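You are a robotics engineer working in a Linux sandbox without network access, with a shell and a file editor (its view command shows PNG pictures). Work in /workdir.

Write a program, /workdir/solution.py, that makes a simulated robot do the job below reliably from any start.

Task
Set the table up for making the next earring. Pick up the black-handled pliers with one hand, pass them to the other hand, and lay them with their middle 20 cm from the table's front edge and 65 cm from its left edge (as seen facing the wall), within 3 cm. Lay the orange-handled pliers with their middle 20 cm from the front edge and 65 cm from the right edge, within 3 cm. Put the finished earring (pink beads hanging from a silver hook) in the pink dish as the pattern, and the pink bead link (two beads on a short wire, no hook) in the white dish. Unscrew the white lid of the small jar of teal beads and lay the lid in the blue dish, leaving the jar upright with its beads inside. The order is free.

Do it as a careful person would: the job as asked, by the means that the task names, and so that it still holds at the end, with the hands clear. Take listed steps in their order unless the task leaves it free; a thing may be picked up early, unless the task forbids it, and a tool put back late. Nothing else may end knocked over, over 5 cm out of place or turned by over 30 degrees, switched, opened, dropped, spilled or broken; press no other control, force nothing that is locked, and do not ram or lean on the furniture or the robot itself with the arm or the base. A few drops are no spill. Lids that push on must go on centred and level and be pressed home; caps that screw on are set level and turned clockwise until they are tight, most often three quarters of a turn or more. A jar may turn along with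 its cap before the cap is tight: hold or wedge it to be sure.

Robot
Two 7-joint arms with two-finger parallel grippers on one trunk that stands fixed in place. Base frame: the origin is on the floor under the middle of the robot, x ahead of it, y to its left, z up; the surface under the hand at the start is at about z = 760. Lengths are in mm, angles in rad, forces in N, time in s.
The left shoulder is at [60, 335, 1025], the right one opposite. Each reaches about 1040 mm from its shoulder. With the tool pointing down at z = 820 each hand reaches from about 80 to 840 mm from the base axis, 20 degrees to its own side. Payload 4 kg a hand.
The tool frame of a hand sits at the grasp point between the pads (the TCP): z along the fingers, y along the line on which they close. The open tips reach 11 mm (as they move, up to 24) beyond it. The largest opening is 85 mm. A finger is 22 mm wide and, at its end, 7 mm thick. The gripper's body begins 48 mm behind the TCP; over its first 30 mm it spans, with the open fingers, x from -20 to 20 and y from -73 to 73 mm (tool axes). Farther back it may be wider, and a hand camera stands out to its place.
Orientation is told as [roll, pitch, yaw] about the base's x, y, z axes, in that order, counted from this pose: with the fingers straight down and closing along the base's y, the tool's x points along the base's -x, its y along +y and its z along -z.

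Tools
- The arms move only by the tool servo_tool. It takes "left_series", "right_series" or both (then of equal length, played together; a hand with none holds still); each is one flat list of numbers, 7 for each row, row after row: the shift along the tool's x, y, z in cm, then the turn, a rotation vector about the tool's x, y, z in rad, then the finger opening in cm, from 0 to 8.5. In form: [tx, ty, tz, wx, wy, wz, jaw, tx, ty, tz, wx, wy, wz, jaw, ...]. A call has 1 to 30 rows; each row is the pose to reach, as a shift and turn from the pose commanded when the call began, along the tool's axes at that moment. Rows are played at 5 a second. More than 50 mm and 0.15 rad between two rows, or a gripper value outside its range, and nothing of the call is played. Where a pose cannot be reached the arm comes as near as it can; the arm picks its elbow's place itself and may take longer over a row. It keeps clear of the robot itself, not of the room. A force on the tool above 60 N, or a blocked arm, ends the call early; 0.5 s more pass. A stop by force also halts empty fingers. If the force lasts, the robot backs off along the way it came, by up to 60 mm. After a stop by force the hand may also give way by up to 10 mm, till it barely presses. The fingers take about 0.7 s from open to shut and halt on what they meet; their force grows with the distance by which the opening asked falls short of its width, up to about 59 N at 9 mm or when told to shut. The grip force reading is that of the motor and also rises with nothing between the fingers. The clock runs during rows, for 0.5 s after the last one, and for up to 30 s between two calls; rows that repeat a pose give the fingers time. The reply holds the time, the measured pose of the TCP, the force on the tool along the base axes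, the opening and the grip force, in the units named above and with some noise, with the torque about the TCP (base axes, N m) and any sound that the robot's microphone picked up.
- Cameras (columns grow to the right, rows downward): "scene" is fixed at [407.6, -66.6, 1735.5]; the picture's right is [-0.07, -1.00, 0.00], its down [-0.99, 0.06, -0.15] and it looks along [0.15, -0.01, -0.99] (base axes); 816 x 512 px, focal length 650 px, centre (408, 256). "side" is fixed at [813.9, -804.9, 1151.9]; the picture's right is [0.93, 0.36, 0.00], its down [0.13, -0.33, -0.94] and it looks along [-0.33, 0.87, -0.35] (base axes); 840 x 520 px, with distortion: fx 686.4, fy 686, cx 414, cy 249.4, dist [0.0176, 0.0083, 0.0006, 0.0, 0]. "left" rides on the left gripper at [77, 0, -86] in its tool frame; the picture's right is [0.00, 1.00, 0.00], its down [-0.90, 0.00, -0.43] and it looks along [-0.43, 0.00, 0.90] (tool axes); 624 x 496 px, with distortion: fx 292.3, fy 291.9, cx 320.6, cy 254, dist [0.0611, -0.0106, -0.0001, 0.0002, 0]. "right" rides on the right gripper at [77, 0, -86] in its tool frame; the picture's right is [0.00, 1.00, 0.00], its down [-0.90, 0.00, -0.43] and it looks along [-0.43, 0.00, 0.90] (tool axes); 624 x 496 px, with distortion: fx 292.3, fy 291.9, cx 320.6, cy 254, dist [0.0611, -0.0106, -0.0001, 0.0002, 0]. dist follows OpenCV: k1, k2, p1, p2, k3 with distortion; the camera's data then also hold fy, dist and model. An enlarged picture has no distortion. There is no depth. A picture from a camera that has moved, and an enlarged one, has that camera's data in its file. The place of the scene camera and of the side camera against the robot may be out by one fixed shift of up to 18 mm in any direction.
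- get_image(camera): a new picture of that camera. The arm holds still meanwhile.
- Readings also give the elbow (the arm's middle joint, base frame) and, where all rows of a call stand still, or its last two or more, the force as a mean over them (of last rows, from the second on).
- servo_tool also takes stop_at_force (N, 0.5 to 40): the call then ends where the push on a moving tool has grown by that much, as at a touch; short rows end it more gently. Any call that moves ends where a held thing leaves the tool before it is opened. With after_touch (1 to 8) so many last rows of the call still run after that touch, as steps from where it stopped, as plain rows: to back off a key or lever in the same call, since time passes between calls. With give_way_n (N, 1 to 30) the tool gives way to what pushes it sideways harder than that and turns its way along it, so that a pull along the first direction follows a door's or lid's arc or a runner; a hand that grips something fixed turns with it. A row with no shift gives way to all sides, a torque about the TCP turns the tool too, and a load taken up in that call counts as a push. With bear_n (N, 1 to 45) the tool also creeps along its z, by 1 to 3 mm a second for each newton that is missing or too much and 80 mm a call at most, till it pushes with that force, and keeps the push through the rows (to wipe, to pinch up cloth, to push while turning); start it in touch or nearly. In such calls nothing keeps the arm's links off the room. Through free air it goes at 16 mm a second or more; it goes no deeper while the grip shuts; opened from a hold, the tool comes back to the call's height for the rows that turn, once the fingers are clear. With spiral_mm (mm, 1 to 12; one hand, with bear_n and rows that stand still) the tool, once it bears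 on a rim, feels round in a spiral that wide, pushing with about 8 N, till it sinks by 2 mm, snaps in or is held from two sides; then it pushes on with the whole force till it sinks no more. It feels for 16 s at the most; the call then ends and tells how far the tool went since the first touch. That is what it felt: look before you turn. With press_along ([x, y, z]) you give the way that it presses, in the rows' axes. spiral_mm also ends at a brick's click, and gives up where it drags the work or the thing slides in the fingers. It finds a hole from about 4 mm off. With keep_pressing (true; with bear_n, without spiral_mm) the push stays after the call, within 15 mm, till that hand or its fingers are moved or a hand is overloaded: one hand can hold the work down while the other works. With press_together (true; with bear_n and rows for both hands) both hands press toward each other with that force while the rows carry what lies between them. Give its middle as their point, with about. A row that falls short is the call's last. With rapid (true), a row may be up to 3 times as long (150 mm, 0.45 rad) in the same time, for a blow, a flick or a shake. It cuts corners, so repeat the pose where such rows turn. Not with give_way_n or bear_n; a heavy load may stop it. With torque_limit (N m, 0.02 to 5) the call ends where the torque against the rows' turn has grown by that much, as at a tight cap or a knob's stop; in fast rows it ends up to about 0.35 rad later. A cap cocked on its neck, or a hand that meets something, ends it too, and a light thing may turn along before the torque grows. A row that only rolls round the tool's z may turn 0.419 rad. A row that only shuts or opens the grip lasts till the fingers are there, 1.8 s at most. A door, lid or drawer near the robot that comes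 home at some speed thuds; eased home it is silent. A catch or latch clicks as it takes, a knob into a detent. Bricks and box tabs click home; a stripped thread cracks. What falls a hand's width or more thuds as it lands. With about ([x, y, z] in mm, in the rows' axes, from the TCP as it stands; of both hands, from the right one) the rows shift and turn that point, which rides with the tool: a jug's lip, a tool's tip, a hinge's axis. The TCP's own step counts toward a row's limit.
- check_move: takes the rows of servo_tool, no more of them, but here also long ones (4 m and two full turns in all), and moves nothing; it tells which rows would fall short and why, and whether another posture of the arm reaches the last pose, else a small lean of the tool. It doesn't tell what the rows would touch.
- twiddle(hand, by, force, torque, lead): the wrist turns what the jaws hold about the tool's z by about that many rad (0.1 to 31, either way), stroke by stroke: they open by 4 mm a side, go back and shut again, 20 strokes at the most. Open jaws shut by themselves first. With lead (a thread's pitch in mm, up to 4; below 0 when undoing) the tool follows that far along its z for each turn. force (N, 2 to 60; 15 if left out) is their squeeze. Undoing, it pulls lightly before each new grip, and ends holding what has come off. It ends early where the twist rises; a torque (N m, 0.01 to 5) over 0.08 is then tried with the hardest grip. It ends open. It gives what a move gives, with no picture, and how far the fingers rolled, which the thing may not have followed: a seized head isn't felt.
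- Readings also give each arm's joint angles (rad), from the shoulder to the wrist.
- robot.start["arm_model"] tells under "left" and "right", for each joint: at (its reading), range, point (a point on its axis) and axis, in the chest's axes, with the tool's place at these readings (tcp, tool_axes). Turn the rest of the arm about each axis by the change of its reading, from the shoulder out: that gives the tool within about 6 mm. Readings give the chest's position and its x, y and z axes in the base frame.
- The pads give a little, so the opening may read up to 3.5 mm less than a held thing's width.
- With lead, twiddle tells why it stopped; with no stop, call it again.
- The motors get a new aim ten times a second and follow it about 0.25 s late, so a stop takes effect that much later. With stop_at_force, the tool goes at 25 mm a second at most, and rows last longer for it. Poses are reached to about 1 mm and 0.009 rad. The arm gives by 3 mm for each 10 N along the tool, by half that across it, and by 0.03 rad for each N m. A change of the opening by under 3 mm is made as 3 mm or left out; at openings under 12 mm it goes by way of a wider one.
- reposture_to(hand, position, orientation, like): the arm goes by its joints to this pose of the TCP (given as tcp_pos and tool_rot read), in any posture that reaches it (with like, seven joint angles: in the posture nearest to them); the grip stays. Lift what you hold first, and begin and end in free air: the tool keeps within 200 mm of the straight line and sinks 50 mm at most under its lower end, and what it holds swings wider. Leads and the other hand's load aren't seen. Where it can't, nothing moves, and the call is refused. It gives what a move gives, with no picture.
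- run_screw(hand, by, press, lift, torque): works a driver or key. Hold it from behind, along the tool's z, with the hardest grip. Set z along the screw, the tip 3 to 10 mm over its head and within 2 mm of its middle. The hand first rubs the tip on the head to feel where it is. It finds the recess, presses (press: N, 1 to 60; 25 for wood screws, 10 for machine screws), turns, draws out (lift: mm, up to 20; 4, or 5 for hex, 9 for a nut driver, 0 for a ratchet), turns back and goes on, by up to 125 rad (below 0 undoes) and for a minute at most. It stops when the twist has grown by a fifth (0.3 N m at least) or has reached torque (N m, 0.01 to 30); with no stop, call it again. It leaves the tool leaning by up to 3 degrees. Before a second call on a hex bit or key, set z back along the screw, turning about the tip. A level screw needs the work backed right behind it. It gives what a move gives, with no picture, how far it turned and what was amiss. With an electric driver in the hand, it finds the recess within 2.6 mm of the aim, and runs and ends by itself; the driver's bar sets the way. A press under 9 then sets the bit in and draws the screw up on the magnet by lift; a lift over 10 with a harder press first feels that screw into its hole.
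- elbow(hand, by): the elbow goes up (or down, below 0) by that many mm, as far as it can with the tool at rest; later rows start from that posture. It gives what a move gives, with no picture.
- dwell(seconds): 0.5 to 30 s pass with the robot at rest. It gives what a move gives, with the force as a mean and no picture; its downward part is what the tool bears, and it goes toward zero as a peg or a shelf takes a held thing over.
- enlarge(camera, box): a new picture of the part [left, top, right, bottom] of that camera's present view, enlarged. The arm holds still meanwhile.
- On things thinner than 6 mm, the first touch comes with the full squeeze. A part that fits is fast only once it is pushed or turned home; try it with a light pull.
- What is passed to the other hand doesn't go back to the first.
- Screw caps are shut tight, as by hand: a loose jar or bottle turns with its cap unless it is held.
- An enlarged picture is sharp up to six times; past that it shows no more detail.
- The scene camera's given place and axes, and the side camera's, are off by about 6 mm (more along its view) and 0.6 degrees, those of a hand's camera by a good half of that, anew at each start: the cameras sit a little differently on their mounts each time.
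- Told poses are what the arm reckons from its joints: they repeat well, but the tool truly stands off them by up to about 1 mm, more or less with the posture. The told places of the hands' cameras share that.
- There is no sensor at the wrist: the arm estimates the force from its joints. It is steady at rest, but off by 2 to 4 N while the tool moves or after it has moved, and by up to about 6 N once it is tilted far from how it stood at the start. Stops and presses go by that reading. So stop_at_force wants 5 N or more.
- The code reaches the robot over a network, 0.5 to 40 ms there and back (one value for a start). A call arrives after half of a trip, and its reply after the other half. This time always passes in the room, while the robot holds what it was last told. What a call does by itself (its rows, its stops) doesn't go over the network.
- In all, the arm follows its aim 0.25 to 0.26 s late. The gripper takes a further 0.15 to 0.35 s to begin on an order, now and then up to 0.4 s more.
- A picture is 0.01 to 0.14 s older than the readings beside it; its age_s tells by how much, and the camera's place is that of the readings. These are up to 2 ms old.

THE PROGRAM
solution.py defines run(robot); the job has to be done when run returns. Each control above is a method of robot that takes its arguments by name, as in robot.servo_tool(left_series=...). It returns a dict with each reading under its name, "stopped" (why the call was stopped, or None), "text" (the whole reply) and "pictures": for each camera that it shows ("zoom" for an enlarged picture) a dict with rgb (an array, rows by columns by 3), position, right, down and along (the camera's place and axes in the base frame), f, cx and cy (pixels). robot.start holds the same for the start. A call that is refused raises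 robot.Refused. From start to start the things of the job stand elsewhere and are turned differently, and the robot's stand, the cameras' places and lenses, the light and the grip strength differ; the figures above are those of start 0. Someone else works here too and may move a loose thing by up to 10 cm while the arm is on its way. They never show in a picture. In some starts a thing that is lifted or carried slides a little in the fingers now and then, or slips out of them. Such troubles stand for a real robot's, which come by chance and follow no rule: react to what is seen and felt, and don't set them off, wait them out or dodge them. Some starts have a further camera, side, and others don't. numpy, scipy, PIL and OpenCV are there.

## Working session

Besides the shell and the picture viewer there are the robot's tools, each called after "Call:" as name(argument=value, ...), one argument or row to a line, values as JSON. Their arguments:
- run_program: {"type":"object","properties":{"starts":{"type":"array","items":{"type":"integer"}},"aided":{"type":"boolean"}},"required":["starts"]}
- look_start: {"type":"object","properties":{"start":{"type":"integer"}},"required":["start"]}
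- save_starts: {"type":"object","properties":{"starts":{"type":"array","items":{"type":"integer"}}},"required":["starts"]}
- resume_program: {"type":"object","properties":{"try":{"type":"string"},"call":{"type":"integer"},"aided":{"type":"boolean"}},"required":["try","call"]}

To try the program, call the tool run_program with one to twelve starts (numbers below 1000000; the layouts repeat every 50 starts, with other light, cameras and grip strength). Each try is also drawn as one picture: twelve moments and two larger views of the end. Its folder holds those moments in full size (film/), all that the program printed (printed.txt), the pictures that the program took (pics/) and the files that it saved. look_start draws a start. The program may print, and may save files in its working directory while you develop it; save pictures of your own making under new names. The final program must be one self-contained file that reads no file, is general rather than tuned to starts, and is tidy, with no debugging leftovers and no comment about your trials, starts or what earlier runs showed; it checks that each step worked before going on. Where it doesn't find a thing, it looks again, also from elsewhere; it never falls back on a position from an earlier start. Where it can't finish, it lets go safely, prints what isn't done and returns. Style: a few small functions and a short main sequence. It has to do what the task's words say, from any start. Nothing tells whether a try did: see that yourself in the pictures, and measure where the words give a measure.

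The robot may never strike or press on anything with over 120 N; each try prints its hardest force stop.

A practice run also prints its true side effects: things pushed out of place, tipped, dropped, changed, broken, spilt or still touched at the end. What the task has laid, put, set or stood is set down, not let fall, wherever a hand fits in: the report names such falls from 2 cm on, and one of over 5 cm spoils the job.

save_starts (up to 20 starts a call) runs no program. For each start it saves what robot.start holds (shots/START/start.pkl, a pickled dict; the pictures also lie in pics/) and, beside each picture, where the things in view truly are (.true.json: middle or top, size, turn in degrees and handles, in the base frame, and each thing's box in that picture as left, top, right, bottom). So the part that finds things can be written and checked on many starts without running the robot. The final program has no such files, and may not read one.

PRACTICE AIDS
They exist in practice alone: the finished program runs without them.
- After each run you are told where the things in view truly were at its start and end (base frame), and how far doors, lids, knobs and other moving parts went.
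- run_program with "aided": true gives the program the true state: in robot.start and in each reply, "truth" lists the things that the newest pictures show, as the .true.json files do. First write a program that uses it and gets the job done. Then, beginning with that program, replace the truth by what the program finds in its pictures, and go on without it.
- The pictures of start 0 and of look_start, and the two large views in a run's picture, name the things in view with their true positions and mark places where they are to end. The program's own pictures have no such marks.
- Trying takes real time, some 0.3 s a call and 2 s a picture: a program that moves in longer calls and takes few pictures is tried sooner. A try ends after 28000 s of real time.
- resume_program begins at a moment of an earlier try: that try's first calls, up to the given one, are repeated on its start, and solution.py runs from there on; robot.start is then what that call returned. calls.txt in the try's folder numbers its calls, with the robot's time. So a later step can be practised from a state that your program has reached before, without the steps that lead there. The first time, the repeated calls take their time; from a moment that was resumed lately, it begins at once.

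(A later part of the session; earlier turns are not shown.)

```bash
cd /workdir; sed -n '183,245p;290,410p' runs/050_start4325/log.txt | cut -c1-210
```

```text
   198.1 right [484.4   1.8 869.9] [-0.8 -0.1 -0.3] [83. 43. -0.] F [ 1.   1.5 -0.3] T [-0.11  0.    0.24] jaw 25.5 0.1 [ 2.16 -0.38 -1.11]  
   199.4 right [478.3 -45.8 921.5] [ 0.2 -0.2  0.4] [83. 43. -0.] F [ 2.7  3.  -0.3] T [-0.32  0.2   0.32] jaw 25.5 0.0 [ 2.23 -0.58 -1.18]  
plan 0.30 left [-39.9 -33.9  -3. ] [ 3.74  0.65 10.   19.  ] [477.5 132.3] -165
   209.3 right [ 431.6 -469.7 1039.4] [ 1.6  0.3 -0.6] [-69.  25.  -0.] F [ 0.1 -1.2 -0.9] T [0.02 0.12 0.19] jaw 85.2 0.1 [ 2.19 -1.54 -2.96]  
   212.6 right [ 428.3 -644.8 1347.5] [-0.3 -0.  -0.2] [  40.   83. -119.] F [ 3.4 -0.3 -2.6] T [-0.33  0.08 -0.25] jaw 85.2 0.1 [ 1.78 -0.71 -2.62]  
unwound 222.4 [ 0.64  1.31  2.52  1.93  1.78 -0.71 -2.62] [ 0.67  1.29  2.49  1.93 -1.32  0.65  0.5 ] None
   225.7 right [ 413.3 -463.  1049. ] [-1.1  1.6  0.5] [-68.  25.  -0.] F [ 0.7 -2.  -1. ] T [0.25 0.12 0.08] jaw 85.2 0.0 [-0.89  1.51  0.19]  
check left left hand would fall short: row 12, 13, 14, 15, 16 (row 12: the arm would meet the other arm; short by 4.0 mm and 0.052 rad; another posture of the arm reaches the last pose)
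check left left hand would fall short: row 13, 14, 15, 16, 17, 18, 19 (row 13: joint 6, 7 at its end (1 is at the shoulder); short by 1.0 mm and 0.07 rad; another posture of the arm reaches the last pose)
detour 1
   226.9 left [562.7  43.4 960.2] [-0.7 -0.3  0.2] [-59.  37.  -0.] F [-0.7  1.6 -1.6] T [-0.11 -0.15 -0.28] jaw 10.8 42.8 [-0.63  0.46  1.23]  
check left left hand would fall short: row 8, 9, 10, 11, 12, 13, 14, 15, 16 (row 8: the arm would meet the other arm; short by 11.0 mm and 0.175 rad; another posture of the arm reaches the last pose)
check left left hand would fall short: row 12, 13, 14, 15, 16 (row 12: the arm would meet the other arm; short by 10.0 mm and 0.122 rad; another posture of the arm reaches the last pose)
check left left hand would fall short: row 13, 14, 15, 16, 17, 18, 19 (row 13: joint 6, 7 at its end (1 is at the shoulder); short by 8.0 mm and 0.244 rad; another posture of the arm reaches the last pose)
detour 2
   227.7 left [562.9  43.8 960.1] [ 0.2  0.4 -0.1] [-59.  38.  -0.] F [-0.9  1.8 -1.8] T [-0.18 -0.22 -0.24] jaw 10.8 41.9 [-0.63  0.46  1.23]  
   230.9 left [520.3 270.4 990.6] [0.3 0.4 0.6] [-0. 12.  0.] F [0.2 1.3 0. ] T [-0.02  0.03 -0.15] jaw 10.8 42.7 [-0.06  0.93 -0.07]  
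check left left hand would fall short: row 8, 9, 10, 11, 12, 13, 14, 15, 16, 17 (row 8: the arm would meet the other arm; short by 11.0 mm and 0.07 rad; another posture of the arm reaches the last pose)
check left left hand would fall short: row 7, 8, 9 (row 7: the arm would meet the other arm; short by 30.0 mm and 0.122 rad; another posture of the arm reaches the last pose)
check left left hand would fall short: row 12, 13, 14, 15, 16 (row 12: joint 6, 7 at its end (1 is at the shoulder); short by 2.0 mm and 0.052 rad; another posture of the arm reaches the last pose)
TROUBLE a pose is out of reach
   232.0 right [ 429.5 -470.3 1039.2] [-0.5 -0.3 -0.8] [-69.  25.  -0.] F [ 2.6 -1.2  0.8] T [0.22 0.58 0.07] jaw 85.2 0.1 [-0.92  1.5   0.17]  
plan 0.13 left [-39.9 -33.9  -3. ] [ 3.74  0.65 10.   19.  ] [559.   72.6] 75
   236.5 left [541.2 143.8 873.6] [0.5 0.3 0.6] [-71.  37.  -0.] F [-2.2  2.3  0.7] T [-0.07 -0.19 -0.04] jaw 10.8 42.3 [-0.42  0.41  1.54]  
pic 42
glance left [559.  73.] []
plan 0.04 left [-39.9 -33.9  -3. ] [ 3.74  0.65 10.   19.  ] [559.   72.6] 75
   240.0 left [579.   29.8 869.9] [-0.5 -1.1 -1.1] [-71.  37.   0.] F [-1.   2.4  0. ] T [ 0.   -0.17 -0.2 ] jaw 10.8 42.6 [-0.4   0.38  1.34]  
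   240.9 left [578.7  30.8 826.3] [-0.8 -0.1  0.3] [-71.  37.   0.] F [-0.9  2.3 -0.4] T [-0.1  -0.11 -0.19] jaw 10.8 42.7 [-0.39  0.28  1.38]  
   244.9 left [579.9  31.8 785.6] [0.4 0.9 5.3] [-71.  37.   0.] F [-1.7  2.4  0.1] T [-0.15 -0.27 -0.06] jaw 10.8 43.4 [-0.36  0.2   1.42] stopped in row 17 (left hand): the force on the tool changed by as muc
   245.9 left [579.9  31.8 786.5] [0.  0.  0.3] [-71.  37.   0.] F [-1.1  1.9 -1.4] T [-0.14 -0.28 -0.12] jaw 10.8 41.6 [-0.36  0.2   1.42]  
   247.2 left [579.8  31.8 786.4] [-0.1  0.  -0.1] [-71.  37.   0.] F [-1.   1.7 -1. ] T [-0.12 -0.26 -0.11] jaw 18.8 0.0 [-0.36  0.2   1.42]  
   248.7 left [580.   32.1 871.8] [0.2 0.3 0.4] [-71.  37.   0.] F [-0.5  1.1  0.1] T [ 0.06 -0.07 -0.16] jaw 18.8 0.1 [-0.37  0.38  1.31]  
   253.4 left [ 428.4  569.2 1039.6] [-1.6 -0.8 -0.4] [69. 25.  0.] F [-0.9 -1.2 -0.3] T [ 0.22 -0.2  -0.2 ] jaw 84.8 0.1 [ 0.12  0.86 -0.76]  
   256.8 left [487.6 110.5 869.5] [ 0.5  0.  -0.5] [-28.  20.  -0.] F [-1.4  1.9 -0.4] T [-0.14 -0.17 -0.15] jaw 85.2 0.2 [-0.28  0.33  0.29]  
pic 43
glance left [559.  73.] []
spot black pliers [([559.8, 73.0], 74, 0.96)]
pliers off by 133.84910788576653
   259.2 left [422.1 133.6 870.4] [0.7 0.4 0.4] [12. 20.  0.] F [0.4 0.6 0.3] T [ 0.07  0.17 -0.18] jaw 84.8 0.1 [-0.24  0.41 -0.58]  
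pic 44
glance left [501. 150.] [('blue dish', [390.8, 131.7], 0.61)]
   261.4 left [488.2 110.5 869.6] [ 0.3 -0.2 -0.4] [-28.  20.  -0.] F [-0.2  1.9  0. ] T [-0.24 -0.05 -0.32] jaw 85.2 0.0 [-0.27  0.34  0.27]  
pic 45
glance left [560.  73.] []
spot black pliers [([559.5, 72.8], 75, 0.96)]
plan 0.70 left [-46.5 -38.4  -0. ] [ 3.51  0.3  10.   26.  ] [559.5  72.8] 75
   264.2 left [576.5  92.7 869.3] [ 0.1  0.2 -0.7] [-84.  17.  -0.] F [-1.9  1.4 -0.7] T [ 0.01 -0.21 -0.04] jaw 84.8 0.2 [-0.13  0.84  1.23]  
pic 46
glance left [559.  73.] []
spot black pliers [([560.4, 72.0], 74, 0.97)]
plan 0.81 left [-50.  -39.8  -0. ] [ 3.51  0.55 10.   26.  ] [560.4  72. ] 74
   266.4 left [585.5  16.5 871.7] [0.6 0.  0.2] [-84.  31.  -0.] F [-1.2  3.4  0.3] T [-0.35 -0.15 -0.11] jaw 26.0 0.0 [-0.28  0.69  1.35]  
   267.5 left [584.1  16.5 825.7] [-0.8  0.  -0.3] [-84.  31.  -0.] F [-1.   1.   0.5] T [ 0.1  -0.15 -0.12] jaw 26.0 0.1 [-0.28  0.59  1.39]  
   271.4 left [585.5  16.4 785.9] [ 0.6 -0.1  5.6] [-84.  31.  -0.] F [-1.6  1.5  2.9] T [ 0.18 -0.1  -0.06] jaw 26.0 0.2 [-0.27  0.52  1.42] stopped in row 17 (left hand): the force on the tool changed by as m
   272.4 left [585.8  16.4 786.8] [0.3 0.  0.1] [-84.  31.  -0.] F [-0.9  0.9  1.8] T [ 0.17 -0.03 -0.1 ] jaw 26.0 0.1 [-0.27  0.52  1.42]  
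   274.3 left [585.7  16.4 786.8] [-0.1  0.   0. ] [-84.  31.  -0.] F [-0.9  0.9  2. ] T [ 0.18 -0.03 -0.09] jaw 2.0 0.1 [-0.27  0.52  1.42]  
   276.0 left [585.8  16.4 786.8] [0.1 0.  0. ] [-84.  31.  -0.] F [-1.   0.7  2. ] T [ 0.2  -0.04 -0.09] jaw 26.0 0.2 [-0.27  0.52  1.42]  
TROUBLE the fingers closed on nothing
   277.4 left [585.2  16.5 869.7] [-0.6  0.1 -0.3] [-84.  31.  -0.] F [-0.9  2.  -0.5] T [-0.08 -0.09 -0.1 ] jaw 26.0 0.1 [-0.26  0.68  1.34]  
   282.3 left [ 430.2  570.3 1038.3] [ 0.2  0.3 -1.7] [69. 25. -0.] F [ 1.3 -0.4 -1.2] T [ 0.14  0.04 -0.08] jaw 84.8 0.1 [ 0.27  0.86 -0.92]  
===== unscrew the lid and lay it in the blue dish
   286.1 left [325.8  82.5 870.6] [-0.3 -0.1  0.6] [37. 20.  0.] F [0.7 1.  1.1] T [-0.09  0.04 -0.15] jaw 84.8 0.0 [ 0.44  0.74 -2.  ]  
   363.5 left [ 527.3 -184.2  837.5] [1.3 0.3 0.6] [-62.  35.   0.] F [-0.8  3.7  0. ] T [-0.13 -0.24 -0.18] jaw 44.0 56.4 [-0.2   0.21  0.53]  
   366.2 left [ 526.2 -185.2  850.8] [-1.1 -1.  -0.7] [-62.  35.   0.] F [-0.4  1.6 -1.5] T [-0.2  -0.2  -0.17] jaw 44.0 56.8 [-0.2   0.24  0.52]  
   367.4 left [ 518.  -170.1  895.4] [ 0.   0.1 -0.1] [-61.  35.   0.] F [0.8 1.9 0.1] T [-0.18  0.17 -0.27] jaw 44.0 56.9 [-0.2   0.31  0.5 ]  
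   369.0 left [530.5 -73.8 919.4] [0.5 0.  0.4] [-90.  34.   0.] F [-2.7  0.9  1. ] T [ 0.22 -0.34  0.11] jaw 44.0 56.5 [-0.14  0.69  1.16]  
plan 1.01 left [-2  0  3] [ 0.   0.6 45.  57. ] [389.8 131.3] 75
   370.7 right [ 528.4 -203.2  794.7] [-0.1  0.   0. ] [91. 56.  0.] F [ 1.3  2.5 -0.9] T [-0.15  0.07  0.24] jaw 60.5 0.1 [-1.4   1.62  2.84]  
   372.0 right [ 528.6 -203.3  870.4] [ 0.2 -0.1  0.4] [91. 56.  0.] F [ 1.3  3.9 -1. ] T [-0.06  0.08  0.18] jaw 60.5 0.0 [-1.32  1.66  2.72]  
   377.2 right [ 429.2 -469.9 1040.1] [-0.8  0.1  0.1] [-69.  25.   0.] F [ 1.7 -1.5  0.7] T [ 0.29  0.36 -0.07] jaw 85.2 0.0 [-0.73  1.24 -0.06]  
   377.9 right [ 430.3 -470.1 1039. ] [ 0.3 -0.1 -1. ] [-69.  25.  -0.] F [ 1.  -1.7  0.4] T [0.3  0.17 0.14] jaw 85.2 0.1 [-0.74  1.24 -0.05]  
check left left hand would fall short: row 10, 11, 12, 13 (row 10: the arm would meet the robot's body; short by 20.0 mm and 0.279 rad; another posture of the arm reaches the last pose)
check left left hand would fall short: row 14 (row 14: joint 6, 7 at its end (1 is at the shoulder); short by 5.0 mm and 0.105 rad; another posture of the arm reaches the last pose)
detour 1
   378.9 left [530.6 -73.8 960.3] [0.2 0.1 0.3] [-90.  34.   0.] F [-2.2  0.7 -1.3] T [-0.07 -0.3   0.07] jaw 44.0 57.1 [-0.15  0.78  1.12]  
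check left left hand would fall short: row 13, 14, 15, 16, 17, 18 (row 13: the arm would meet the other arm; short by 8.0 mm and 0.227 rad; another posture of the arm reaches the last pose)
check left left hand would fall short: row 8, 9, 10, 11, 12, 13, 14 (row 8: the arm would meet the robot's body; short by 18.0 mm and 0.244 rad; another posture of the arm reaches the last pose)
check left left hand would fall short: row 14 (row 14: joint 6, 7 at its end (1 is at the shoulder); short by 5.0 mm and 0.105 rad; another posture of the arm reaches the last pose)
detour 2
   379.8 left [530.5 -73.8 959.9] [-0.1  0.  -0.4] [-90.  34.   0.] F [-2.1  1.1 -0.7] T [-0.08 -0.31  0.06] jaw 44.0 56.4 [-0.15  0.78  1.12]  
   383.7 left [521.1 270.2 989.2] [ 1.1  0.2 -0.8] [-0. 11. -0.] F [0.5 0.8 1.8] T [-0.05  0.09 -0.13] jaw 44.0 56.5 [ 0.03  0.93 -0.15]  
check left left hand would fall short: row 12, 13, 14, 15, 16, 17, 18 (row 12: the arm would meet the other arm; short by 10.0 mm and 0.052 rad; another posture of the arm reaches the last pose)
check left left hand would fall short: row 11 (row 11: the arm would meet the other arm; short by 7.0 mm and 0.035 rad; another posture of the arm reaches the last pose)
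check left left hand would fall short: row 20 (row 20: joint 6, 7 at its end (1 is at the shoulder); short by 3.0 mm and 0.052 rad; another posture of the arm reaches the last pose)
TROUBLE a pose is out of reach
plan 0.30 left [-2  0  3] [ 0.   0.6 45.  54. ] [617.8  42.9] -15
   387.5 left [503.1  73.6 870.2] [-0.2 -0.   0.2] [-15.  35.   0.] F [0.7 1.9 0.9] T [-0.03  0.04 -0.32] jaw 44.0 56.5 [ 0.43 -0.05 -0.82]  
pic 51
glance left [618.  43.] []
plan 0.16 left [-2  0  3] [ 0.   0.6 45.  54. ] [583.2   5.9] -30
   390.9 left [579.5   8.4 871.3] [ 0.8 -0.1 -0.9] [-30.  34.  -0.] F [-1.5  2.3  1.1] T [-0.19 -0.24 -0.34] jaw 44.0 55.8 [ 0.6   0.1  -0.62]  
   391.9 left [577.9   8.7 827.7] [-0.8  0.2  0.5] [-30.  34.  -0.] F [-1.8  2.  -1.1] T [-0.12 -0.29 -0.23] jaw 44.0 55.8 [ 0.58 -0.04 -0.65]  
   396.2 left [578.6   8.4 784.3] [-0.1 -0.1  2.8] [-30.  34.  -0.] F [-1.5  1.7  0.6] T [-0.14 -0.17 -0.28] jaw 44.0 55.4 [ 0.53 -0.17 -0.64] stopped in row 17 (left hand): the force on the tool changed by as 
   397.1 left [578.7   8.4 784.3] [ 0.1  0.  -0.6] [-30.  34.  -0.] F [-1.6  1.5  0.3] T [-0.12 -0.17 -0.26] jaw 44.0 56.6 [ 0.53 -0.17 -0.64]  
   398.6 left [578.7   8.5 784.3] [0.  0.1 0. ] [-30.  34.  -0.] F [-1.8  1.7  0.1] T [-0.12 -0.24 -0.2 ] jaw 54.5 0.1 [ 0.54 -0.17 -0.63]  
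   400.7 left [578.2   8.5 869.2] [-0.5  0.  -0.1] [-30.  34.  -0.] F [-0.6  2.4 -0.5] T [-0.2  -0.04 -0.24] jaw 54.5 0.0 [ 0.58  0.09 -0.6 ]  
   404.7 left [ 427.9  569.6 1040.4] [-2.1 -0.4  0.4] [69. 25. -0.] F [ 0.3  0.7 -0.5] T [0.08 0.02 0.01] jaw 85.2 0.0 [ 0.28  0.87 -0.93]  
   409.0 left [324.1  81.9 871.7] [-0.9 -0.5  1.7] [37. 20. -0.] F [-1.4  1.1  0.4] T [-0.18 -0.17 -0.18] jaw 85.2 0.1 [ 0.43  0.74 -2.  ]  
pic 52
glance left [390. 131.] [('blue dish', [389.7, 131.2], 0.63)]
spot blue dish [([389.7, 131.2], 0, 0.63)]
pic 53
lid in dish []
   413.1 left [ 429.6  569.8 1040.6] [-0.4 -0.2  0.6] [69. 25.  0.] F [-0.9 -0.1 -0.3] T [ 0.09 -0.29 -0.05] jaw 85.2 0.1 [ 0.28  0.88 -0.93]  
   418.2 right [ 519.  -333.9  869.6] [-0.6 -0.1 -0.4] [86. 43.  0.] F [ 0.6  3.3 -1.6] T [-0.07  0.02  0.11] jaw 85.2 0.1 [-1.08  1.51  2.67]  
pic 54
glance right [ 530. -190.] [('white dish', [648.6, -201.2], 0.68)]
spot jar []
   421.4 right [515.9 -38.2 869.5] [ 0.8  0.2 -0.5] [33. 20. -0.] F [ 1.7  0.1 -0.2] T [0.02 0.29 0.12] jaw 85.2 0.1 [-1.27  0.99  1.04]  
pic 55
glance right [583.   6.] []
spot lid [([575.5, 9.8], 0, 0.73)]
plan 0.61 right [-6.1 -3.5  0. ] [ 0.52  0.3  45.   57.  ] [575.5   9.8] 0
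   422.9 right [504.4 -31.8 869.9] [ 0.1 -0.5 -0.1] [30. 17. -0.] F [ 2.7 -0.8  0.2] T [0.12 0.36 0.25] jaw 85.2 0.0 [-1.21  1.02  0.9 ]  
pic 56
glance right [575.  10.] []
spot lid [([575.1, 10.1], 0, 0.72)]
plan 0.60 right [-6.1 -3.5  0. ] [ 0.52  0.3  45.   57.  ] [575.1  10.1] 0
   424.6 right [572.8   9.1 868.7] [ 0.2  0.4 -0.3] [30. 17.  0.] F [ 0.6  0.6 -1.1] T [-0.02  0.    0.05] jaw 57.2 0.1 [-1.2   1.12  0.74]  
   425.5 right [572.6   8.2 821.6] [ 0.  -0.5 -0.2] [30. 17.  0.] F [ 0.9  0.5 -1.2] T [0.03 0.21 0.23] jaw 57.2 0.1 [-1.28  1.05  0.81]  
   429.5 right [572.    9.2 781.8] [-0.6  0.5  5.7] [30. 17.  0.] F [0.6 1.6 0.4] T [-0.06  0.22  0.02] jaw 57.2 0.1 [-1.35  0.99  0.85] stopped in row 17 (right hand): the force on the tool changed by as much 
   430.4 right [571.9   9.4 783.9] [-0.1  0.2 -0.4] [30. 17.  0.] F [ 0.6  1.  -1.2] T [-0.1   0.    0.08] jaw 57.2 0.0 [-1.35  0.99  0.85]  
   432.1 right [571.9   9.3 784.3] [ 0.  -0.1  0.4] [30. 17.  0.] F [ 0.3  1.3 -0.4] T [-0.08  0.05 -0.03] jaw 44.5 57.1 [-1.35  0.99  0.86]  
   433.5 right [571.9   8.7 869.2] [ 0.  -0.6 -0.1] [30. 17.  0.] F [ 1.   0.7 -0.4] T [-0.15  0.28  0.11] jaw 44.5 56.1 [-1.2   1.12  0.76]  
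plan 2.60 right [-6.1 -3.5  0. ] [ 0.52  0.3  45.   57.  ] [389.7 131.2] 0
   437.2 right [318.8  91.2 885.6] [0.3 1.1 0.6] [30. 17.  0.] F [ 1.5 -1.2 -1.3] T [0.1  0.12 0.11] jaw 44.5 56.2 [-0.49  0.62 -0.11]  
pic 57
glance right [390. 131.] [('blue dish', [390.8, 131.6], 0.64)]
spot blue dish [([390.8, 131.6], 0, 0.64)]
plan 2.65 right [-6.1 -3.5  0. ] [ 0.52  0.3  45.   57.  ] [390.8 131.6] 15
   439.1 right [389.6 129.5 883.8] [ 0.8 -0.  -0.2] [45. 17. -0.] F [ 0.8  1.8 -1.6] T [-0.22  0.12 -0.01] jaw 44.5 56.4 [-0.52  0.66  0.25]  
   440.1 right [388.2 128.6 838.3] [-0.6 -0.9 -0.7] [45. 17. -0.] F [ 0.9  1.6 -1.4] T [-0.19  0.07 -0.05] jaw 44.5 56.8 [-0.6   0.55  0.32]  
   444.0 right [388.8 130.6 794.5] [0.  1.1 1.2] [45. 17.  0.] F [0.7 1.5 1.6] T [-0.24  0.11 -0.04] jaw 44.5 56.6 [-0.65  0.44  0.36]  
   445.6 right [389.  130.7 794. ] [ 0.2  0.1 -0.5] [45. 17.  0.] F [1.3 1.9 1. ] T [-0.12 -0.02 -0.07] jaw 50.0 0.0 [-0.66  0.44  0.37]  
   446.9 right [388.8 130.8 878.5] [-0.2  0.1 -0.5] [45. 17.  0.] F [ 1.3  2.1 -1.3] T [-0.31  0.1   0.02] jaw 50.0 0.1 [-0.55  0.66  0.27]  
   450.8 right [ 431.1 -469.9 1042.4] [1.1 0.1 2.4] [-69.  25.   0.] F [-0.6  0.9 -0.5] T [0.02 0.06 0.08] jaw 84.8 0.0 [-0.15  0.94 -0.68]  
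   454.4 left [325.4  83.  869.4] [-0.7  0.5 -0.6] [37. 20.  0.] F [0.4 0.5 1.6] T [ 0.03  0.03 -0.17] jaw 85.2 0.1 [ 0.46  0.75 -2.03]  
pic 58
glance left [391. 132.] [('blue dish', [324.7, 110.6], 0.66)]
spot blue dish [([324.7, 110.6], 0, 0.66)]
   455.9 left [253.3  72.4 870.9] [0.1 0.5 0.9] [29. 20. -0.] F [0.7 1.9 0.6] T [-0.25  0.01 -0.21] jaw 85.2 0.0 [ 0.51  0.73 -2.15]  
pic 59
glance left [325. 111.] [('blue dish', [324.0, 110.7], 0.65)]
spot blue dish [([324.0, 110.7], 0, 0.65)]
pic 60
lid in dish []
   460.2 left [ 431.4  570.  1038.4] [ 1.4  0.  -1.6] [69. 25.  0.] F [-0.3  0.2 -0.4] T [-0.01 -0.08 -0.12] jaw 85.2 0.0 [ 0.24  0.87 -0.88]  
   465.4 right [ 519.4 -334.7  869.6] [-0.2 -0.9 -0.4] [85. 43.  0.] F [ 1.2  1.3 -0.7] T [-0.05 -0.02  0.05] jaw 84.8 0.1 [0.35 0.97 1.47]  
pic 61
glance right [ 530. -190.] [('white dish', [650.1, -202.0], 0.67)]
spot jar [([529.7, -199.7], 0, 0.34)]
   470.9 right [ 430.9 -469.5 1040.7] [0.9 0.5 0.7] [-69.  25.  -0.] F [ 0.8 -1.1 -0.3] T [0.1  0.25 0.11] jaw 84.8 0.2 [-0.14  0.94 -0.69]  
   474.5 left [252.7  71.3 869.1] [ 0.1 -0.8 -0.9] [28. 20.  0.] F [-0.4  0.6  0.6] T [-0.09 -0.04 -0.12] jaw 85.2 0.1 [ 0.5   0.73 -2.15]  
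pic 62
glance left [324. 111.] [('blue dish', [324.1, 110.0], 0.65)]
spot blue dish [([324.1, 110.0], 0, 0.65)]
   478.6 left [ 431.   571.2 1039.1] [ 1.   1.2 -0.9] [69. 25.  0.] F [-0.5 -0.1  1.5] T [-0.12 -0.18 -0.24] jaw 85.2 0.0 [ 0.24  0.87 -0.88]  
   483.8 right [ 517.  -343.3  869.8] [ 0.3 -0.4 -0.2] [85. 43.  0.] F [ 4.2  4.  -1.5] T [-0.33  0.41  0.45] jaw 84.8 0.0 [0.33 0.96 1.5 ]  
pic 63
glance right [ 530. -200.] [('white dish', [650.9, -201.3], 0.64)]
spot jar [([530.3, -200.6], 0, 0.37)]
plan 0.39 right [-5.5  0.   2. ] [ 0.    0.95 46.   66.  ] [ 530.3 -200.6] 90
   485.4 right [ 529.2 -348.5  870. ] [-1.1  1.4  0. ] [90. 43.  0.] F [ 2.1  3.5 -0.6] T [-0.37  0.22  0.16] jaw 84.8 0.1 [0.34 1.09 1.55]  
pic 64
glance right [ 530. -201.] [('white dish', [650.3, -201.3], 0.66)]
spot jar []
   486.8 right [ 517.2 -345.2  870.1] [ 0.2 -1.4  0.1] [85. 43.  0.] F [1.4 2.1 0.6] T [-0.3   0.16  0.07] jaw 84.8 0.1 [0.32 0.97 1.51]  
pic 65
glance right [ 530. -201.] [('white dish', [650.4, -201.2], 0.64)]
spot jar [([529.7, -200.4], 0, 0.36)]
plan 0.39 right [-5.5  0.   2. ] [ 0.    0.95 46.   66.  ] [ 529.7 -200.4] 90
   489.1 right [ 530.6 -216.2  869.3] [0.9 0.9 0.8] [90. 54.  0.] F [ 2.6  3.9 -2.4] T [-0.12  0.07  0.4 ] jaw 66.0 0.1 [0.27 0.83 1.49]  
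   493.9 right [ 530.4 -217.6  782.9] [ 0.7 -0.5 -0.6] [90. 54.  0.] F [ 2.2  3.4 -2.2] T [-0.07  0.03  0.31] jaw 66.0 0.0 [0.35 0.74 1.57]  
   496.1 right [ 530.4 -217.6  782.9] [0. 0. 0.] [90. 54.  0.] F [ 1.9  3.8 -2. ] T [-0.08  0.03  0.24] jaw 41.5 27.6 [0.35 0.74 1.57]  
   501.1 left [528.9 -84.5 917.8] [-0.8 -0.6 -1.2] [-90.  34.   0.] F [-0.7  1.3  1.6] T [ 0.12 -0.22 -0.09] jaw 85.2 0.0 [-0.25  0.7   1.23]  
   501.8 left [530.1 -83.6 918.9] [ 0.4  0.3 -0.1] [-90.  35.   0.] F [-2.2  1.3  1.7] T [ 0.18 -0.31 -0.08] jaw 85.2 0.2 [-0.25  0.69  1.23]  
pic 66
lid [(array([ 0.3, 19.7]), np.float32(0.3800466))]
TROUBLE the lid is not where it should be
   507.7 left [ 430.9  569.6 1041.9] [ 0.9 -0.4  1.9] [69. 25. -0.] F [-0.6 -1.4  1.3] T [ 0.18 -0.13 -0.11] jaw 85.2 0.0 [ 0.33  0.88 -0.97]  
   508.4 left [ 429.9  569.7 1039.5] [-0.1 -0.3 -0.5] [69. 25.  0.] F [-0.3 -0.6  1.9] T [ 0.08 -0.08 -0.18] jaw 85.2 0.0 [ 0.31  0.89 -0.95]  
   510.1 right [ 530.4 -217.6  782.9] [0. 0. 0.] [90. 54.  0.] F [ 2.7  3.6 -2.5] T [0.01 0.16 0.47] jaw 55.2 0.1 [0.35 0.74 1.57]  
   511.4 right [ 530.1 -217.1  870.1] [-0.3  0.5  0.1] [90. 54.  0.] F [0.5 3.  0.7] T [-0.35 -0.02  0.12] jaw 55.2 0.0 [0.26 0.83 1.5 ]  
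```

```bash
cd /workdir/dev; cat p1_motion.py
```

```text
"""Sets the table up for the next earring. Lengths in mm, angles in rad, base frame."""
import contextlib
import itertools
from collections import Counter, namedtuple

import cv2
import numpy as np
from scipy import ndimage
from scipy.optimize import least_squares, minimize
from scipy.spatial.transform import Rotation

TABLE = 760.0
UP = np.array([0.0, 0.0, 1.0])
UPPER_ARM, FOREARM, WRIST_TO_TCP, FOLDED, TRUNK_CLEARANCE = 420.8, 314.3, 309.5, 330.0, 150.0
JOINT_LIMITS = np.array([3.05, 2.2, 3.05, 2.53, 3.05, 2.04, 3.05])
FINGERS_DOWN = np.diag([1.0, -1.0, -1.0])
OPEN = 85.0
PAD_CORNER = 4.0
# The wall cabinet overhangs the table from this far behind the front edge, at this height.
CABINET_FRONT, CABINET_BOTTOM = 638.0, 215.0


ONLY = []  #DEV
KEPT = [0]  #DEV
np.set_printoptions(suppress=True, precision=2, linewidth=200)  #DEV
def log(*a):  #DEV
    print(*a, file=open('log.txt', 'a'))  #DEV
def keep(p):  #DEV
    import pickle  #DEV
    KEPT[0] += 1; log('pic', KEPT[0])  #DEV
    q = dict(p, rgb=cv2.imencode('.png', p['rgb'])[1])  #DEV
    if 'free' in q: q['free'] = cv2.imencode('.png', q['free'])[1]  #DEV
    pickle.dump(q, open('p%03d.pkl' % KEPT[0], 'wb'))  #DEV


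class Trouble(Exception):
    """A step went wrong in a way that a fresh look and another try may mend."""


# ---------------------------------------------------------------- geometry

def unit(angle):
    return np.array([np.cos(angle), np.sin(angle)])


def bearing(v):
    return np.arctan2(v[1], v[0])


def wrap(angle):
    return (angle + np.pi) % (2 * np.pi) - np.pi


def placed(points, xy, yaw):
    """Points of a thing's own plane, with the thing at `xy` and turned by `yaw`."""
    return xy + np.asarray(points, float) @ np.array([unit(yaw), unit(yaw + np.pi / 2)])


def along(corners, count):
    """Evenly spaced points on a polyline."""
    corners = np.asarray(corners, float)
    run = np.r_[0, np.cumsum(np.linalg.norm(np.diff(corners, axis=0), axis=1))]
    return np.stack([np.interp(np.linspace(0, run[-1], count), run, c) for c in corners.T], 1)


def above(xy, height):
    """The points at this height over the table."""
    xy = np.asarray(xy, float)[..., :2]
    return np.concatenate([xy, np.broadcast_to(TABLE + height, xy.shape[:-1])[..., None]], -1)


def attitude(heading, tilt, roll=0.0):
    """Tool axes with the camera's side facing `heading` and the fingers leaning that way by `tilt`."""
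    return Rotation.from_euler("ZYX", [heading, -tilt, roll]).as_matrix() @ FINGERS_DOWN


def angles_of(axes):
    return Rotation.from_matrix(axes @ FINGERS_DOWN).as_euler("ZYX") * [1, -1, 1]


def alike(pose, other):
    return np.linalg.norm(pose[0] - other[0]) < 30 and np.abs(pose[1] - other[1]).max() < 0.3


def tip_reach(opening):
    """How far the fingertips stand beyond the TCP."""
    return np.sqrt(57.15 ** 2 - (opening / 2 - 5.6) ** 2) - 32.85


def hand_boxes(opening):
    """The hand as boxes (x, y, z ranges) in the tool frame, from the fingertips back."""
    tip, half = tip_reach(opening), opening / 2
    finger = [[(-11, 11), (half, half + 7), (tip - 38, tip)],
              [(-8, 8), (half + 7, half + 14), (tip - 38, tip - 6)],
              [(-14, 14), (half + 2, half + 31), (tip - 58, tip - 38)],
              [(-19.5, 19.5), (half, half + 13), (tip - 60, tip - 41)],
              [(-19.5, 19.5), (0, half + 8), (-84, tip - 60)],
              [(-10, 10), (half + 8, 62 + half / 4), (-95, tip - 56)]]
    mirrored = [[x, (-y[1], -y[0]), z] for x, y, z in finger]
    body = [[(-32, 32), (-42, 42), (-103, -63)], [(-54, 38), (-38, 38), (-230, -85)],
            [(38, 99), (-15, 15), (-125, -84)], [(38, 81), (-47, 47), (-166, -140)]]
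    return np.array(finger + mirrored + body, float)


def box_points(boxes, count):
    return np.array([list(itertools.product(*np.linspace(b[:, 0], b[:, 1], count, axis=1))) for b in boxes])


# ---------------------------------------------------------------- arms

WRIST = [(-48, 48), (-48, 48), (-360, -230)]
BULK = box_points(np.r_[hand_boxes(OPEN)[-4:], [WRIST]], 3).reshape(-1, 3)


def turned_over(wrist):
    """The other set of wrist angles that gives the same pose."""
    return wrap(wrist * [1, -1, 1] + [np.pi, 0, np.pi])


class Arm:
    def __init__(self, robot, name, readings):
        self.robot, self.name, self.readings = robot, name, readings
        self.side = 1 if name == "left" else -1
        self.shoulder = np.array([60.0, 335.0 * self.side, 1025.0])
        self.signs = np.array([-self.side, 1, self.side, 1, self.side, 1, self.side])
        self.jaw = OPEN
        self.mount = np.zeros(4)
        self.load = None
        self.barred = []
        self.cabinet = np.inf

    def read(self, what):
        return np.array(self.readings[f"{self.name}_{what}"])

    @property
    def position(self):
        return self.read("tcp_pos")

    @property
    def axes(self):
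        return Rotation.from_euler("xyz", self.read("tool_rot")).as_matrix() @ np.diag([-1.0, 1.0, -1.0])

    @property
    def pose(self):
        return self.position, self.axes

    @property
    def gripping(self):
        return self.read("grip_force") > 8

    def outward(self, point):
        return bearing(point[:2] - self.shoulder[:2])

    def ducked(self, position, axes):
        """The pose, drawn back as far as it takes to keep the hand clear of the wall cabinet."""
        x, _, z = (position + BULK @ axes.T).T
        over = np.max(x - self.cabinet - 2 * np.maximum(TABLE + CABINET_BOTTOM - z, 0), initial=0)
        return position - [over, 0, 0], axes

    def spread(self, position, axes):
        """The pose, put farther ahead where the arm would have to fold tightly and swing its elbow."""
        x, y, z = position - WRIST_TO_TCP * axes[:, 2] - self.shoulder
        return position + [max(np.sqrt(max((FOLDED - 10) ** 2 - y ** 2 - z ** 2, 0)) - x, 0), 0, 0], axes

    def raised(self, position, axes):
        return self.ducked(above(position, max(position[2] - TABLE, 200)), axes)

    def posture(self, position, axes):
        """Joint angles for this pose with the elbow up and far from the limits, and the room left."""
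        wrist = position - WRIST_TO_TCP * axes[:, 2]
        span = np.linalg.norm(wrist - self.shoulder)
        barred = any(alike((position, axes), pose) for pose in self.barred)
        if barred or wrist[0] < TRUNK_CLEARANCE or not FOLDED < span < UPPER_ARM + FOREARM - 8:
            return None, -1.0
        line = (wrist - self.shoulder) / span
        out = np.cross(UP, line) / np.hypot(*line[:2])
        foot = (span ** 2 + UPPER_ARM ** 2 - FOREARM ** 2) / (2 * span)
        options = []
        for swivel in (0.3, 0.7, -0.1):
            off = np.cos(swivel) * np.cross(line, out) + np.sin(swivel) * self.side * out
            elbow = foot * line + np.sqrt(UPPER_ARM ** 2 - foot ** 2) * off
            upper, fore, hinge = elbow / UPPER_ARM, (span * line - elbow) / FOREARM, np.cross(off, line)
            frames = [np.stack([np.cross(hinge, z), hinge, z], 1) for z in (upper, fore)]
            first, last = Rotation.from_matrix([frames[0], frames[1].T @ axes * [-1, -1, 1]]).as_euler("ZYZ")
            for hand in (last, turned_over(last)):
                options.append(np.r_[first, np.arccos(upper @ fore), hand])
        room = [min(np.min(JOINT_LIMITS - np.abs(q)), 0.6) - 0.01 * k for k, q in enumerate(options)]
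        return options[int(np.argmax(room))] * self.signs, max(room)

    def pose_at(self, joints):
        joints = joints * self.signs
        upper = Rotation.from_euler("ZYZ", joints[:3])
        fore = upper * Rotation.from_euler("Y", joints[3])
        hand = fore * Rotation.from_euler("ZYZ", joints[4:])
        reach = upper.apply(UPPER_ARM * UP) + fore.apply(FOREARM * UP) + hand.apply(WRIST_TO_TCP * UP)
        return self.shoulder + reach, hand.as_matrix() * [-1, -1, 1]

    def rows(self, poses):
        """servo_tool's rows for (position, axes, opening) triples."""
        here, axes = self.position, self.axes
        rows, turn = [], np.zeros(3)
        for p, a, jaw in poses:
            short = Rotation.from_matrix(axes.T @ a).as_rotvec()
            long = short * (1 - 2 * np.pi / max(np.linalg.norm(short), 1e-9))
            turn = min(short, long, key=lambda v: np.linalg.norm(v - turn))
            rows += [*(axes.T @ (p - here) / 10), *turn, jaw / 10]
        return {f"{self.name}_series": [float(v) for v in rows]}

    def line(self, position, axes, step, winding=0, start=None):
        """Poses on the straight way to this one, at most `step` apart."""
        origin, first = (start or self.pose)[0], angles_of((start or self.pose)[1])
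        turn = wrap(angles_of(axes) - first)
        turn[0] -= 2 * np.pi * winding * np.sign(turn[0])
        count = int(max(np.linalg.norm(position - origin) / step, np.linalg.norm(turn) / 0.13)) + 1
        for count in (count, 2 * count, 4 * count):
            way = [(origin + t * (position - origin), attitude(*(first + t * turn)))
                   for t in np.arange(1, count + 1) / count]
            poses = [(*self.ducked(*self.spread(*pose)), self.jaw) for pose in way]
            if np.linalg.norm(np.diff([origin] + [pose[0] for pose in poses], axis=0), axis=1).max() < 46:
                break
        return poses

    def sweep(self, position, axes):
        """Poses on the way that the joints would take, high over the table; it unwinds a twisted wrist."""
        high = self.raised(position, axes)
        here, there = self.read("joint angles"), self.posture(*high)[0]
        if there is None:
            return self.line(position, axes, 40.0)
        poses, error = [self.pose], self.position - self.pose_at(here)[0]
        for t in np.linspace(0, 1, 300):
            p, a = self.pose_at(here + t * (there - here))
            p, a = self.ducked(np.maximum(p + (1 - t) * error, [-np.inf, -np.inf, TABLE + 170]), a)
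            if t == 1 or np.linalg.norm(p - poses[-1][0]) > 30 or np.linalg.norm(a - poses[-1][1]) > 0.14:
                poses.append((p, a, self.jaw))
        return poses[1:] + self.line(position, axes, 40.0, start=high)

    def play(self, poses, **options):
        """Moves through the poses; tells whether a touch that was asked for ended the move."""
        for k in range(0, len(poses), 22):
            reply = self.robot.servo_tool(**self.rows(poses[k:k + 22]), **options)
            self.readings.update(reply)
            log('  %6.1f' % reply['clock'], self.name, self.position.round(1), (self.position - poses[k:k + 22][-1][0]).round(1), np.degrees(angles_of(self.axes)).round(), 'F', self.read('ft_force'), 'T', self.read('torque'), 'jaw', self.read('opening'), self.read('grip_force'), self.read('joint angles')[4:], reply['stopped'] or '', reply.get('sound', ''))  #DEV
            if reply["stopped"] and "as much as was asked" in reply["stopped"]:
                return True
            if reply["stopped"]:
                raise Trouble(reply["stopped"])
        return False

    def move(self, position, axes=None, step=30.0, **options):
        poses = self.line(position, self.axes if axes is None else axes, step)
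        touched = self.play(poses + poses[-1:], **options)
        if not touched and np.linalg.norm(self.position - poses[-1][0]) > 8:
            self.barred.append(poses[-1][:2])
            raise Trouble("the hand fell short")
        return touched

    def grip(self, opening):
        self.jaw = opening
        self.play([(self.position, self.axes, opening)] * 3)

    def holds(self, width):
        return self.gripping and max(width - 5, 5) < self.read("opening") < width + min(width / 2, 6)

    def in_reach(self, poses):
        text = self.robot.check_move(**self.rows(poses))["text"]
        if "fall short" in text: log('check', self.name, text)  #DEV
        return "fall short" not in text

    def follow(self, poses, sequel):
        """Takes this way if it is open; tells whether the hand got to its end and can go on from there."""
        if not self.in_reach(poses[::-1][::len(poses) // 20 + 1][::-1] + sequel):
            return False
        self.play(poses + poses[-1:])
        return alike(self.pose, poses[-1]) and (not sequel or self.in_reach(sequel))

    def travel(self, position, axes, then=()):
        """Goes through free air to a pose from which the poses `then` can follow."""
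        sequel = [(p, a, self.jaw) for p, a in then]
        middle = (np.array([520.0, 50.0 + 220 * self.side, 990.0]), attitude(0.0, 0.2))
        if self.read("elbow")[2] < self.shoulder[2] + 75:
            self.readings.update(self.robot.elbow(hand=self.name, by=200))
            log('elbow', self.readings['clock'], self.read('elbow'), self.read('joint angles'), self.readings['stopped'])  #DEV
        for attempt in range(3):
            if attempt:
                log('detour', attempt)  #DEV
                self.play(self.line(*self.raised(*self.pose), 40.0))
                if attempt == 2:
                    self.play(self.sweep(*middle))
                    self.unwind()
                if self.follow(self.sweep(position, axes), sequel):
                    return
            if any(self.follow(self.line(position, axes, 40.0, winding), sequel) for winding in (0, 1)):
                return
        self.barred.append((position, axes))
        raise Trouble("a pose is out of reach")

    def unwind(self):
        """Where the wrist has come to bend backward, straightens it, turns it over and returns to the pose."""
        joints = self.read("joint angles")
        poses = [(*self.pose_at(np.r_[joints[:5], bend, joints[6]]), self.jaw)
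                 for bend in np.arange(joints[5], -0.3, 0.1)]
        if poses:
            self.play(poses + poses[-1:])
            joints = self.read("joint angles")
            with contextlib.suppress(self.robot.Refused):
                self.readings.update(self.robot.reposture_to(
                    hand=self.name, position=self.position.tolist(), orientation=self.read("tool_rot").tolist(),
                    like=np.r_[joints[:4], turned_over(joints[4:])].tolist()))
            log('unwound', self.readings['clock'], joints, self.read('joint angles'), self.readings['stopped'])  #DEV
            self.play(poses[::-1] + poses[:1])

    def lower(self, position, slow_from=6.0, end=-6.0):
        """Goes down till it touches or is at `end`; gives the height reached. Heights count from `position`."""
        if self.position[2] > position[2] + 45:
            self.play(self.line(position + 40 * UP, self.axes, 30.0))
        quick = self.line(position + slow_from * UP, self.axes, 4.5)
        slow = [(position + height * UP, self.axes, self.jaw) for height in np.arange(slow_from - 1.3, end, -1.3)]
        self.play(quick + slow, stop_at_force=6)
        return self.position[2] - position[2]

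    def rise(self, by):
        poses = self.line(self.position + by * UP, self.axes, 30.0)
        self.play(poses + poses[-1:])

    def solids(self):
        boxes = hand_boxes(self.read("opening")) + [-1.0, 1.0]
        return list(self.position + box_points(boxes, 4) @ self.axes.T)
```

```bash
cd /workdir/dev; cat p5_handle.py
```

```text
# ---------------------------------------------------------------- taking and putting

# A way to hold a thing: the pads' lowest corner in the thing's own frame, the hand's heading against the
# thing's yaw, its tilt, the width between the pads, and the opening with which the hand comes and goes.
Hold = namedtuple("Hold", "corner turn tilt width opening")
# A hand with such a hold, with the thing at `xy`, turned by `yaw` and `lift` over the table.
Plan = namedtuple("Plan", "cost arm hold xy yaw lift")
YAWS = np.linspace(-np.pi, np.pi, 24, endpoint=False)


def hand_pose(hold, xy, yaw, lift):
    axes = attitude(yaw + hold.turn, hold.tilt)
    corner = above(placed(hold.corner[:2], xy, yaw), lift + hold.corner[2])
    return corner - axes @ [-11, 0, tip_reach(hold.width)], axes


def bead_holds(name):
    """Beads are taken by the one away from the hook, just over the pads' corner; the squarer, the surer."""
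    tilts = np.arange(0.15, 1.0, 0.1)
    leans = list(zip(tilts, np.interp(tilts, [0.15, 0.35, 0.55, 0.75, 0.95], [3.2, 2.1, 0.7, -0.5, -1.2])))
    for end, skew in itertools.product((0, np.pi), (0, 0.12, -0.12, 0.25, -0.25, 0.5, -0.5, 0.9, -0.9)):
        upright = 9.0 if name == "link" else 3.2 if end else 18.8
        for tilt, ahead in leans + [(0.0, upright)]:
            hold = Hold((*([-3, 0] - ahead * unit(end + skew)), 0), end + skew, tilt, BEAD_WIDTH, 14 + 10 * abs(skew))
            yield 0.5 * tilt + 2.5 * min(tilt, 0.75) ** 2 + (3.5 + 5 * np.sin(2 * tilt)) * abs(skew), hold


def handle_hold(name, side, index, toward_nose, tilt, depth=0.0):
    """Pliers are taken by one handle."""
    handle = PLIERS[name].handle * [1, side] - [0, side * (name == "orange pliers")]
    turn = bearing(handle[index - 1] - handle[index + 1]) + np.pi * (not toward_nose)
    return Hold((*(handle[index] - (0.75 - tilt) * 15 * unit(turn)), -depth), turn, tilt, 10.0, 26.0)


def pliers_holds(name):
    for side, index, toward_nose, tilt in itertools.product((1, -1), (8, 10), (True, False), (0.3, 0.55, 0.75)):
        yield 0.4 * tilt, handle_hold(name, side, index, toward_nose, tilt)


def outline(name):
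    """Points that cover a thing, in its own plane."""
    if name in PLIERS:
        half = along([(PLIERS[name].nose, 5), (0, 0), *PLIERS[name].handle], 40)
        lines = np.concatenate([half, half * [1, -1]])
    else:
        lines = np.concatenate([unit(YAWS).T * radius for radius in (6, 17)])
    return np.concatenate([lines + 5 * unit(angle) for angle in YAWS[::4]])


def carried_solids(arm):
    if arm.load is None:
        return []
    name, hold = arm.load
    position, axes = hand_pose(hold, np.zeros(2), 0.0, 0.0)
    cube = np.array(list(itertools.product((-5, 5), (-5, 5), (-3, 14))))
    points = above(outline(name), 0)[:, None] + cube
    return list(arm.position + (points - position) @ axes @ arm.axes.T)


def approach(plan):
    """The poses to look from, to hover at and to work at.

    Beads are looked at from straight above, where it doesn't matter what they lie on."""
    position, axes = hand_pose(*plan[2:])
    point = above(placed(plan.hold.corner[:2], plan.xy, plan.yaw), plan.lift)
    if plan.hold.width == BEAD_WIDTH and not plan.arm.load:
        sight = sight_pose(point, axes, back=plan.hold.tilt)
    else:
        sight = sight_pose(point, attitude(plan.yaw + plan.hold.turn, min(plan.hold.tilt, 0.75)))
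    return plan.arm.ducked(*sight), plan.arm.ducked(position + CARRY * UP, axes), (position, axes)


def awkwardness(arm, point, heading):
    return 0.08 * wrap(heading - arm.outward(point)) ** 2


def choose(bench, plans, inertia):
    """The cheapest plan within reach, counting what the hand would come near and how far it has to turn."""
    crowding = bench.ground.crowding(plans[0].xy, bench.places)
    points = {opening: box_points(hand_boxes(opening), 7).reshape(-1, 3) for opening in {p.hold.opening for p in plans}}

    def cost(plan):
        position, axes = hand_pose(*plan[2:])
        awkward = awkwardness(plan.arm, position, plan.yaw + plan.hold.turn)
        sight = approach(plan)[0]
        shift = min(np.linalg.norm(sight[0] - plan.arm.position) / 2000, 0.2)
        shift += inertia * (not alike(sight, plan.arm.pose))
        blocked = 2 * sum(alike((position, axes), pose) for pose in bench.blocked)
        return plan.cost + awkward + shift + blocked + crowding(position + points[plan.hold.opening] @ axes.T)

    for plan in sorted((p._replace(cost=cost(p)) for p in plans), key=lambda p: p.cost):
        position, axes = hand_pose(*plan[2:])
        clear = np.allclose(plan.arm.ducked(position + 20 * UP, axes)[0][:2], position[:2])
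        if clear and all(plan.arm.posture(*pose)[1] > 0.12 for pose in approach(plan)):
            log('plan %.2f' % plan.cost, plan.arm.name, np.round(plan.hold.corner, 1), np.round(plan.hold[1:], 2), np.round(plan.xy, 1), round(np.degrees(plan.yaw)))  #DEV
            return plan
    raise Trouble("no way to reach it")


def line_up(bench, plans, watched):
    """Plans, looks again from the planned approach, and plans anew, till the plan stands; then hovers."""
    for attempt in range(5):
        plan = choose(bench, plans(), inertia=0.6 * attempt)
        sight, hover, work = approach(plan)
        if attempt and alike(sight, plan.arm.pose):
            plan.arm.jaw = plan.arm.jaw if plan.arm.load else plan.hold.opening
            plan.arm.travel(*hover, then=[work])
            return plan
        bench.bring(plan.arm, sight, then=[hover, work])
        if watched is None:
            bench.glance(plan.arm, plan.xy)
        elif not bench.spot(plan.arm, watched, bench.places[watched].xy):
            bench.find(watched, [plan.arm] if plan.arm.load else None)
    raise Trouble("things keep moving")


def close_on(arm, width):
    opening = arm.jaw
    arm.grip(max(width - 9, 2.5))
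    if not arm.holds(width):
        arm.grip(opening)
        raise Trouble("the fingers closed on nothing")


def pick(bench, name, holds, arm_costs):
    """Takes the thing from the table; gives the arm that has it."""
    def plans():
        seen = bench.places[name]
        return [Plan(cost + extra, arm, hold, seen.xy, seen.yaw, 0.0)
                for cost, hold in holds for arm, extra in arm_costs.items()]

    plan = line_up(bench, plans, name)
    arm, hold = plan.arm, plan.hold
    growth = tip_reach(hold.width) - tip_reach(hold.opening)
    height = arm.lower(hand_pose(*plan[2:])[0] - growth * UP)
    if height > 2:
        bench.blocked.append(hand_pose(*plan[2:]))
    if height > 14:
        raise Trouble("something is in the way")
    arm.rise(growth + 0.3)
    if name in BEADS:  #DEV
        bench.close_up(arm, bench.picture(arm), arm.position + arm.axes @ [-8, 0, 22], 40)  #DEV
        log('pose', repr((KEPT[0], name, arm.position.tolist(), arm.read('tool_rot').tolist(), float(arm.read('opening')), plan.xy.tolist(), float(plan.yaw), float(hold.tilt), float(hold.turn))))  #DEV
    close_on(arm, hold.width)
    arm.load = (name, hold)
    bench.ground.erase(placed(outline(name), plan.xy, plan.yaw))
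    arm.rise(CARRY)
    return arm


def release(bench, plan):
    arm, (name, _) = plan.arm, plan.arm.load
    arm.load = None
    arm.grip(plan.hold.opening)
    bench.places[name] = Seen(plan.xy, plan.yaw, 1.0)
    arm.rise(CARRY)


def set_down(bench, plan):
    """Lowers the load till it touches and lets go; a push would squeeze beads out, so they stop just short."""
    name, position = plan.arm.load[0], hand_pose(*plan[2:])[0]
    dangling = 16 * (name in BEADS)
    if plan.arm.lower(position, 6 + dangling, 3.4 if name in BEADS else -6) > 12 + dangling:
        raise Trouble("something is in the way")
    plan.arm.rise(0.6)
    release(bench, plan)


def miss(name, xy, yaw, goal):
    """How far the thing's middle is from the goal, at the most."""
    middles = PLIERS[name].middles if name in PLIERS else [(0, 0)]
    return np.linalg.norm(placed(middles, xy, yaw) - goal, axis=1).max()


def layings(bench, name, goal, slack):
    """Poses (cost, xy, yaw) that bring the thing's middle to within `slack` of the goal."""
    crowding = bench.ground.crowding(goal, bench.places)
    middle, points = PLIERS[name].middles.mean(0) if name in PLIERS else np.zeros(2), outline(name)
    for yaw, *offset in itertools.product(YAWS, *[np.linspace(-slack, slack, 11)] * 2):
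        xy = goal + placed(offset - middle, 0, yaw)
        share = miss(name, xy, yaw, goal) / slack
        if share <= 1:
            yield 0.7 * share ** 3 + 2 * crowding(above(placed(points, xy, yaw), 0)), xy, yaw


def lay(bench, arm, goal, slack, dearest=6.5, yaw_cost=lambda yaw: 0):
    """Lays the arm's load on free table at the goal."""
    name, hold = arm.load
    hold, lift = hold._replace(opening=hold.width + 9), max(-hold.corner[2], 0)
    plan = line_up(bench, lambda: [Plan(cost + yaw_cost(yaw), arm, hold, xy, yaw, lift)
                                   for cost, xy, yaw in layings(bench, name, goal, slack)], None)
    if plan.cost > dearest:
        raise Trouble("there is no room to lay it like this")
    set_down(bench, plan)


def set_aside(bench, arm, **options):
    """Lays the arm's load where both hands can reach it."""
    lay(bench, arm, bench.table_point(260, 760, 1), 90, **options)


def over_dish(bench, arm, dish, lift, middle=(0, 0)):
    """Brings the arm's load over the middle of a dish."""
    _, hold = arm.load
    holds = [hold._replace(tilt=tilt) for tilt in {hold.tilt, 0.15, 0.35, 0.55, 0.75}]
    return line_up(bench, lambda: [
        Plan(2 * abs(h.tilt - hold.tilt), arm, h, bench.places[dish].xy - placed(middle, 0, yaw), yaw, lift)
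        for h in holds for yaw in YAWS], dish)
```

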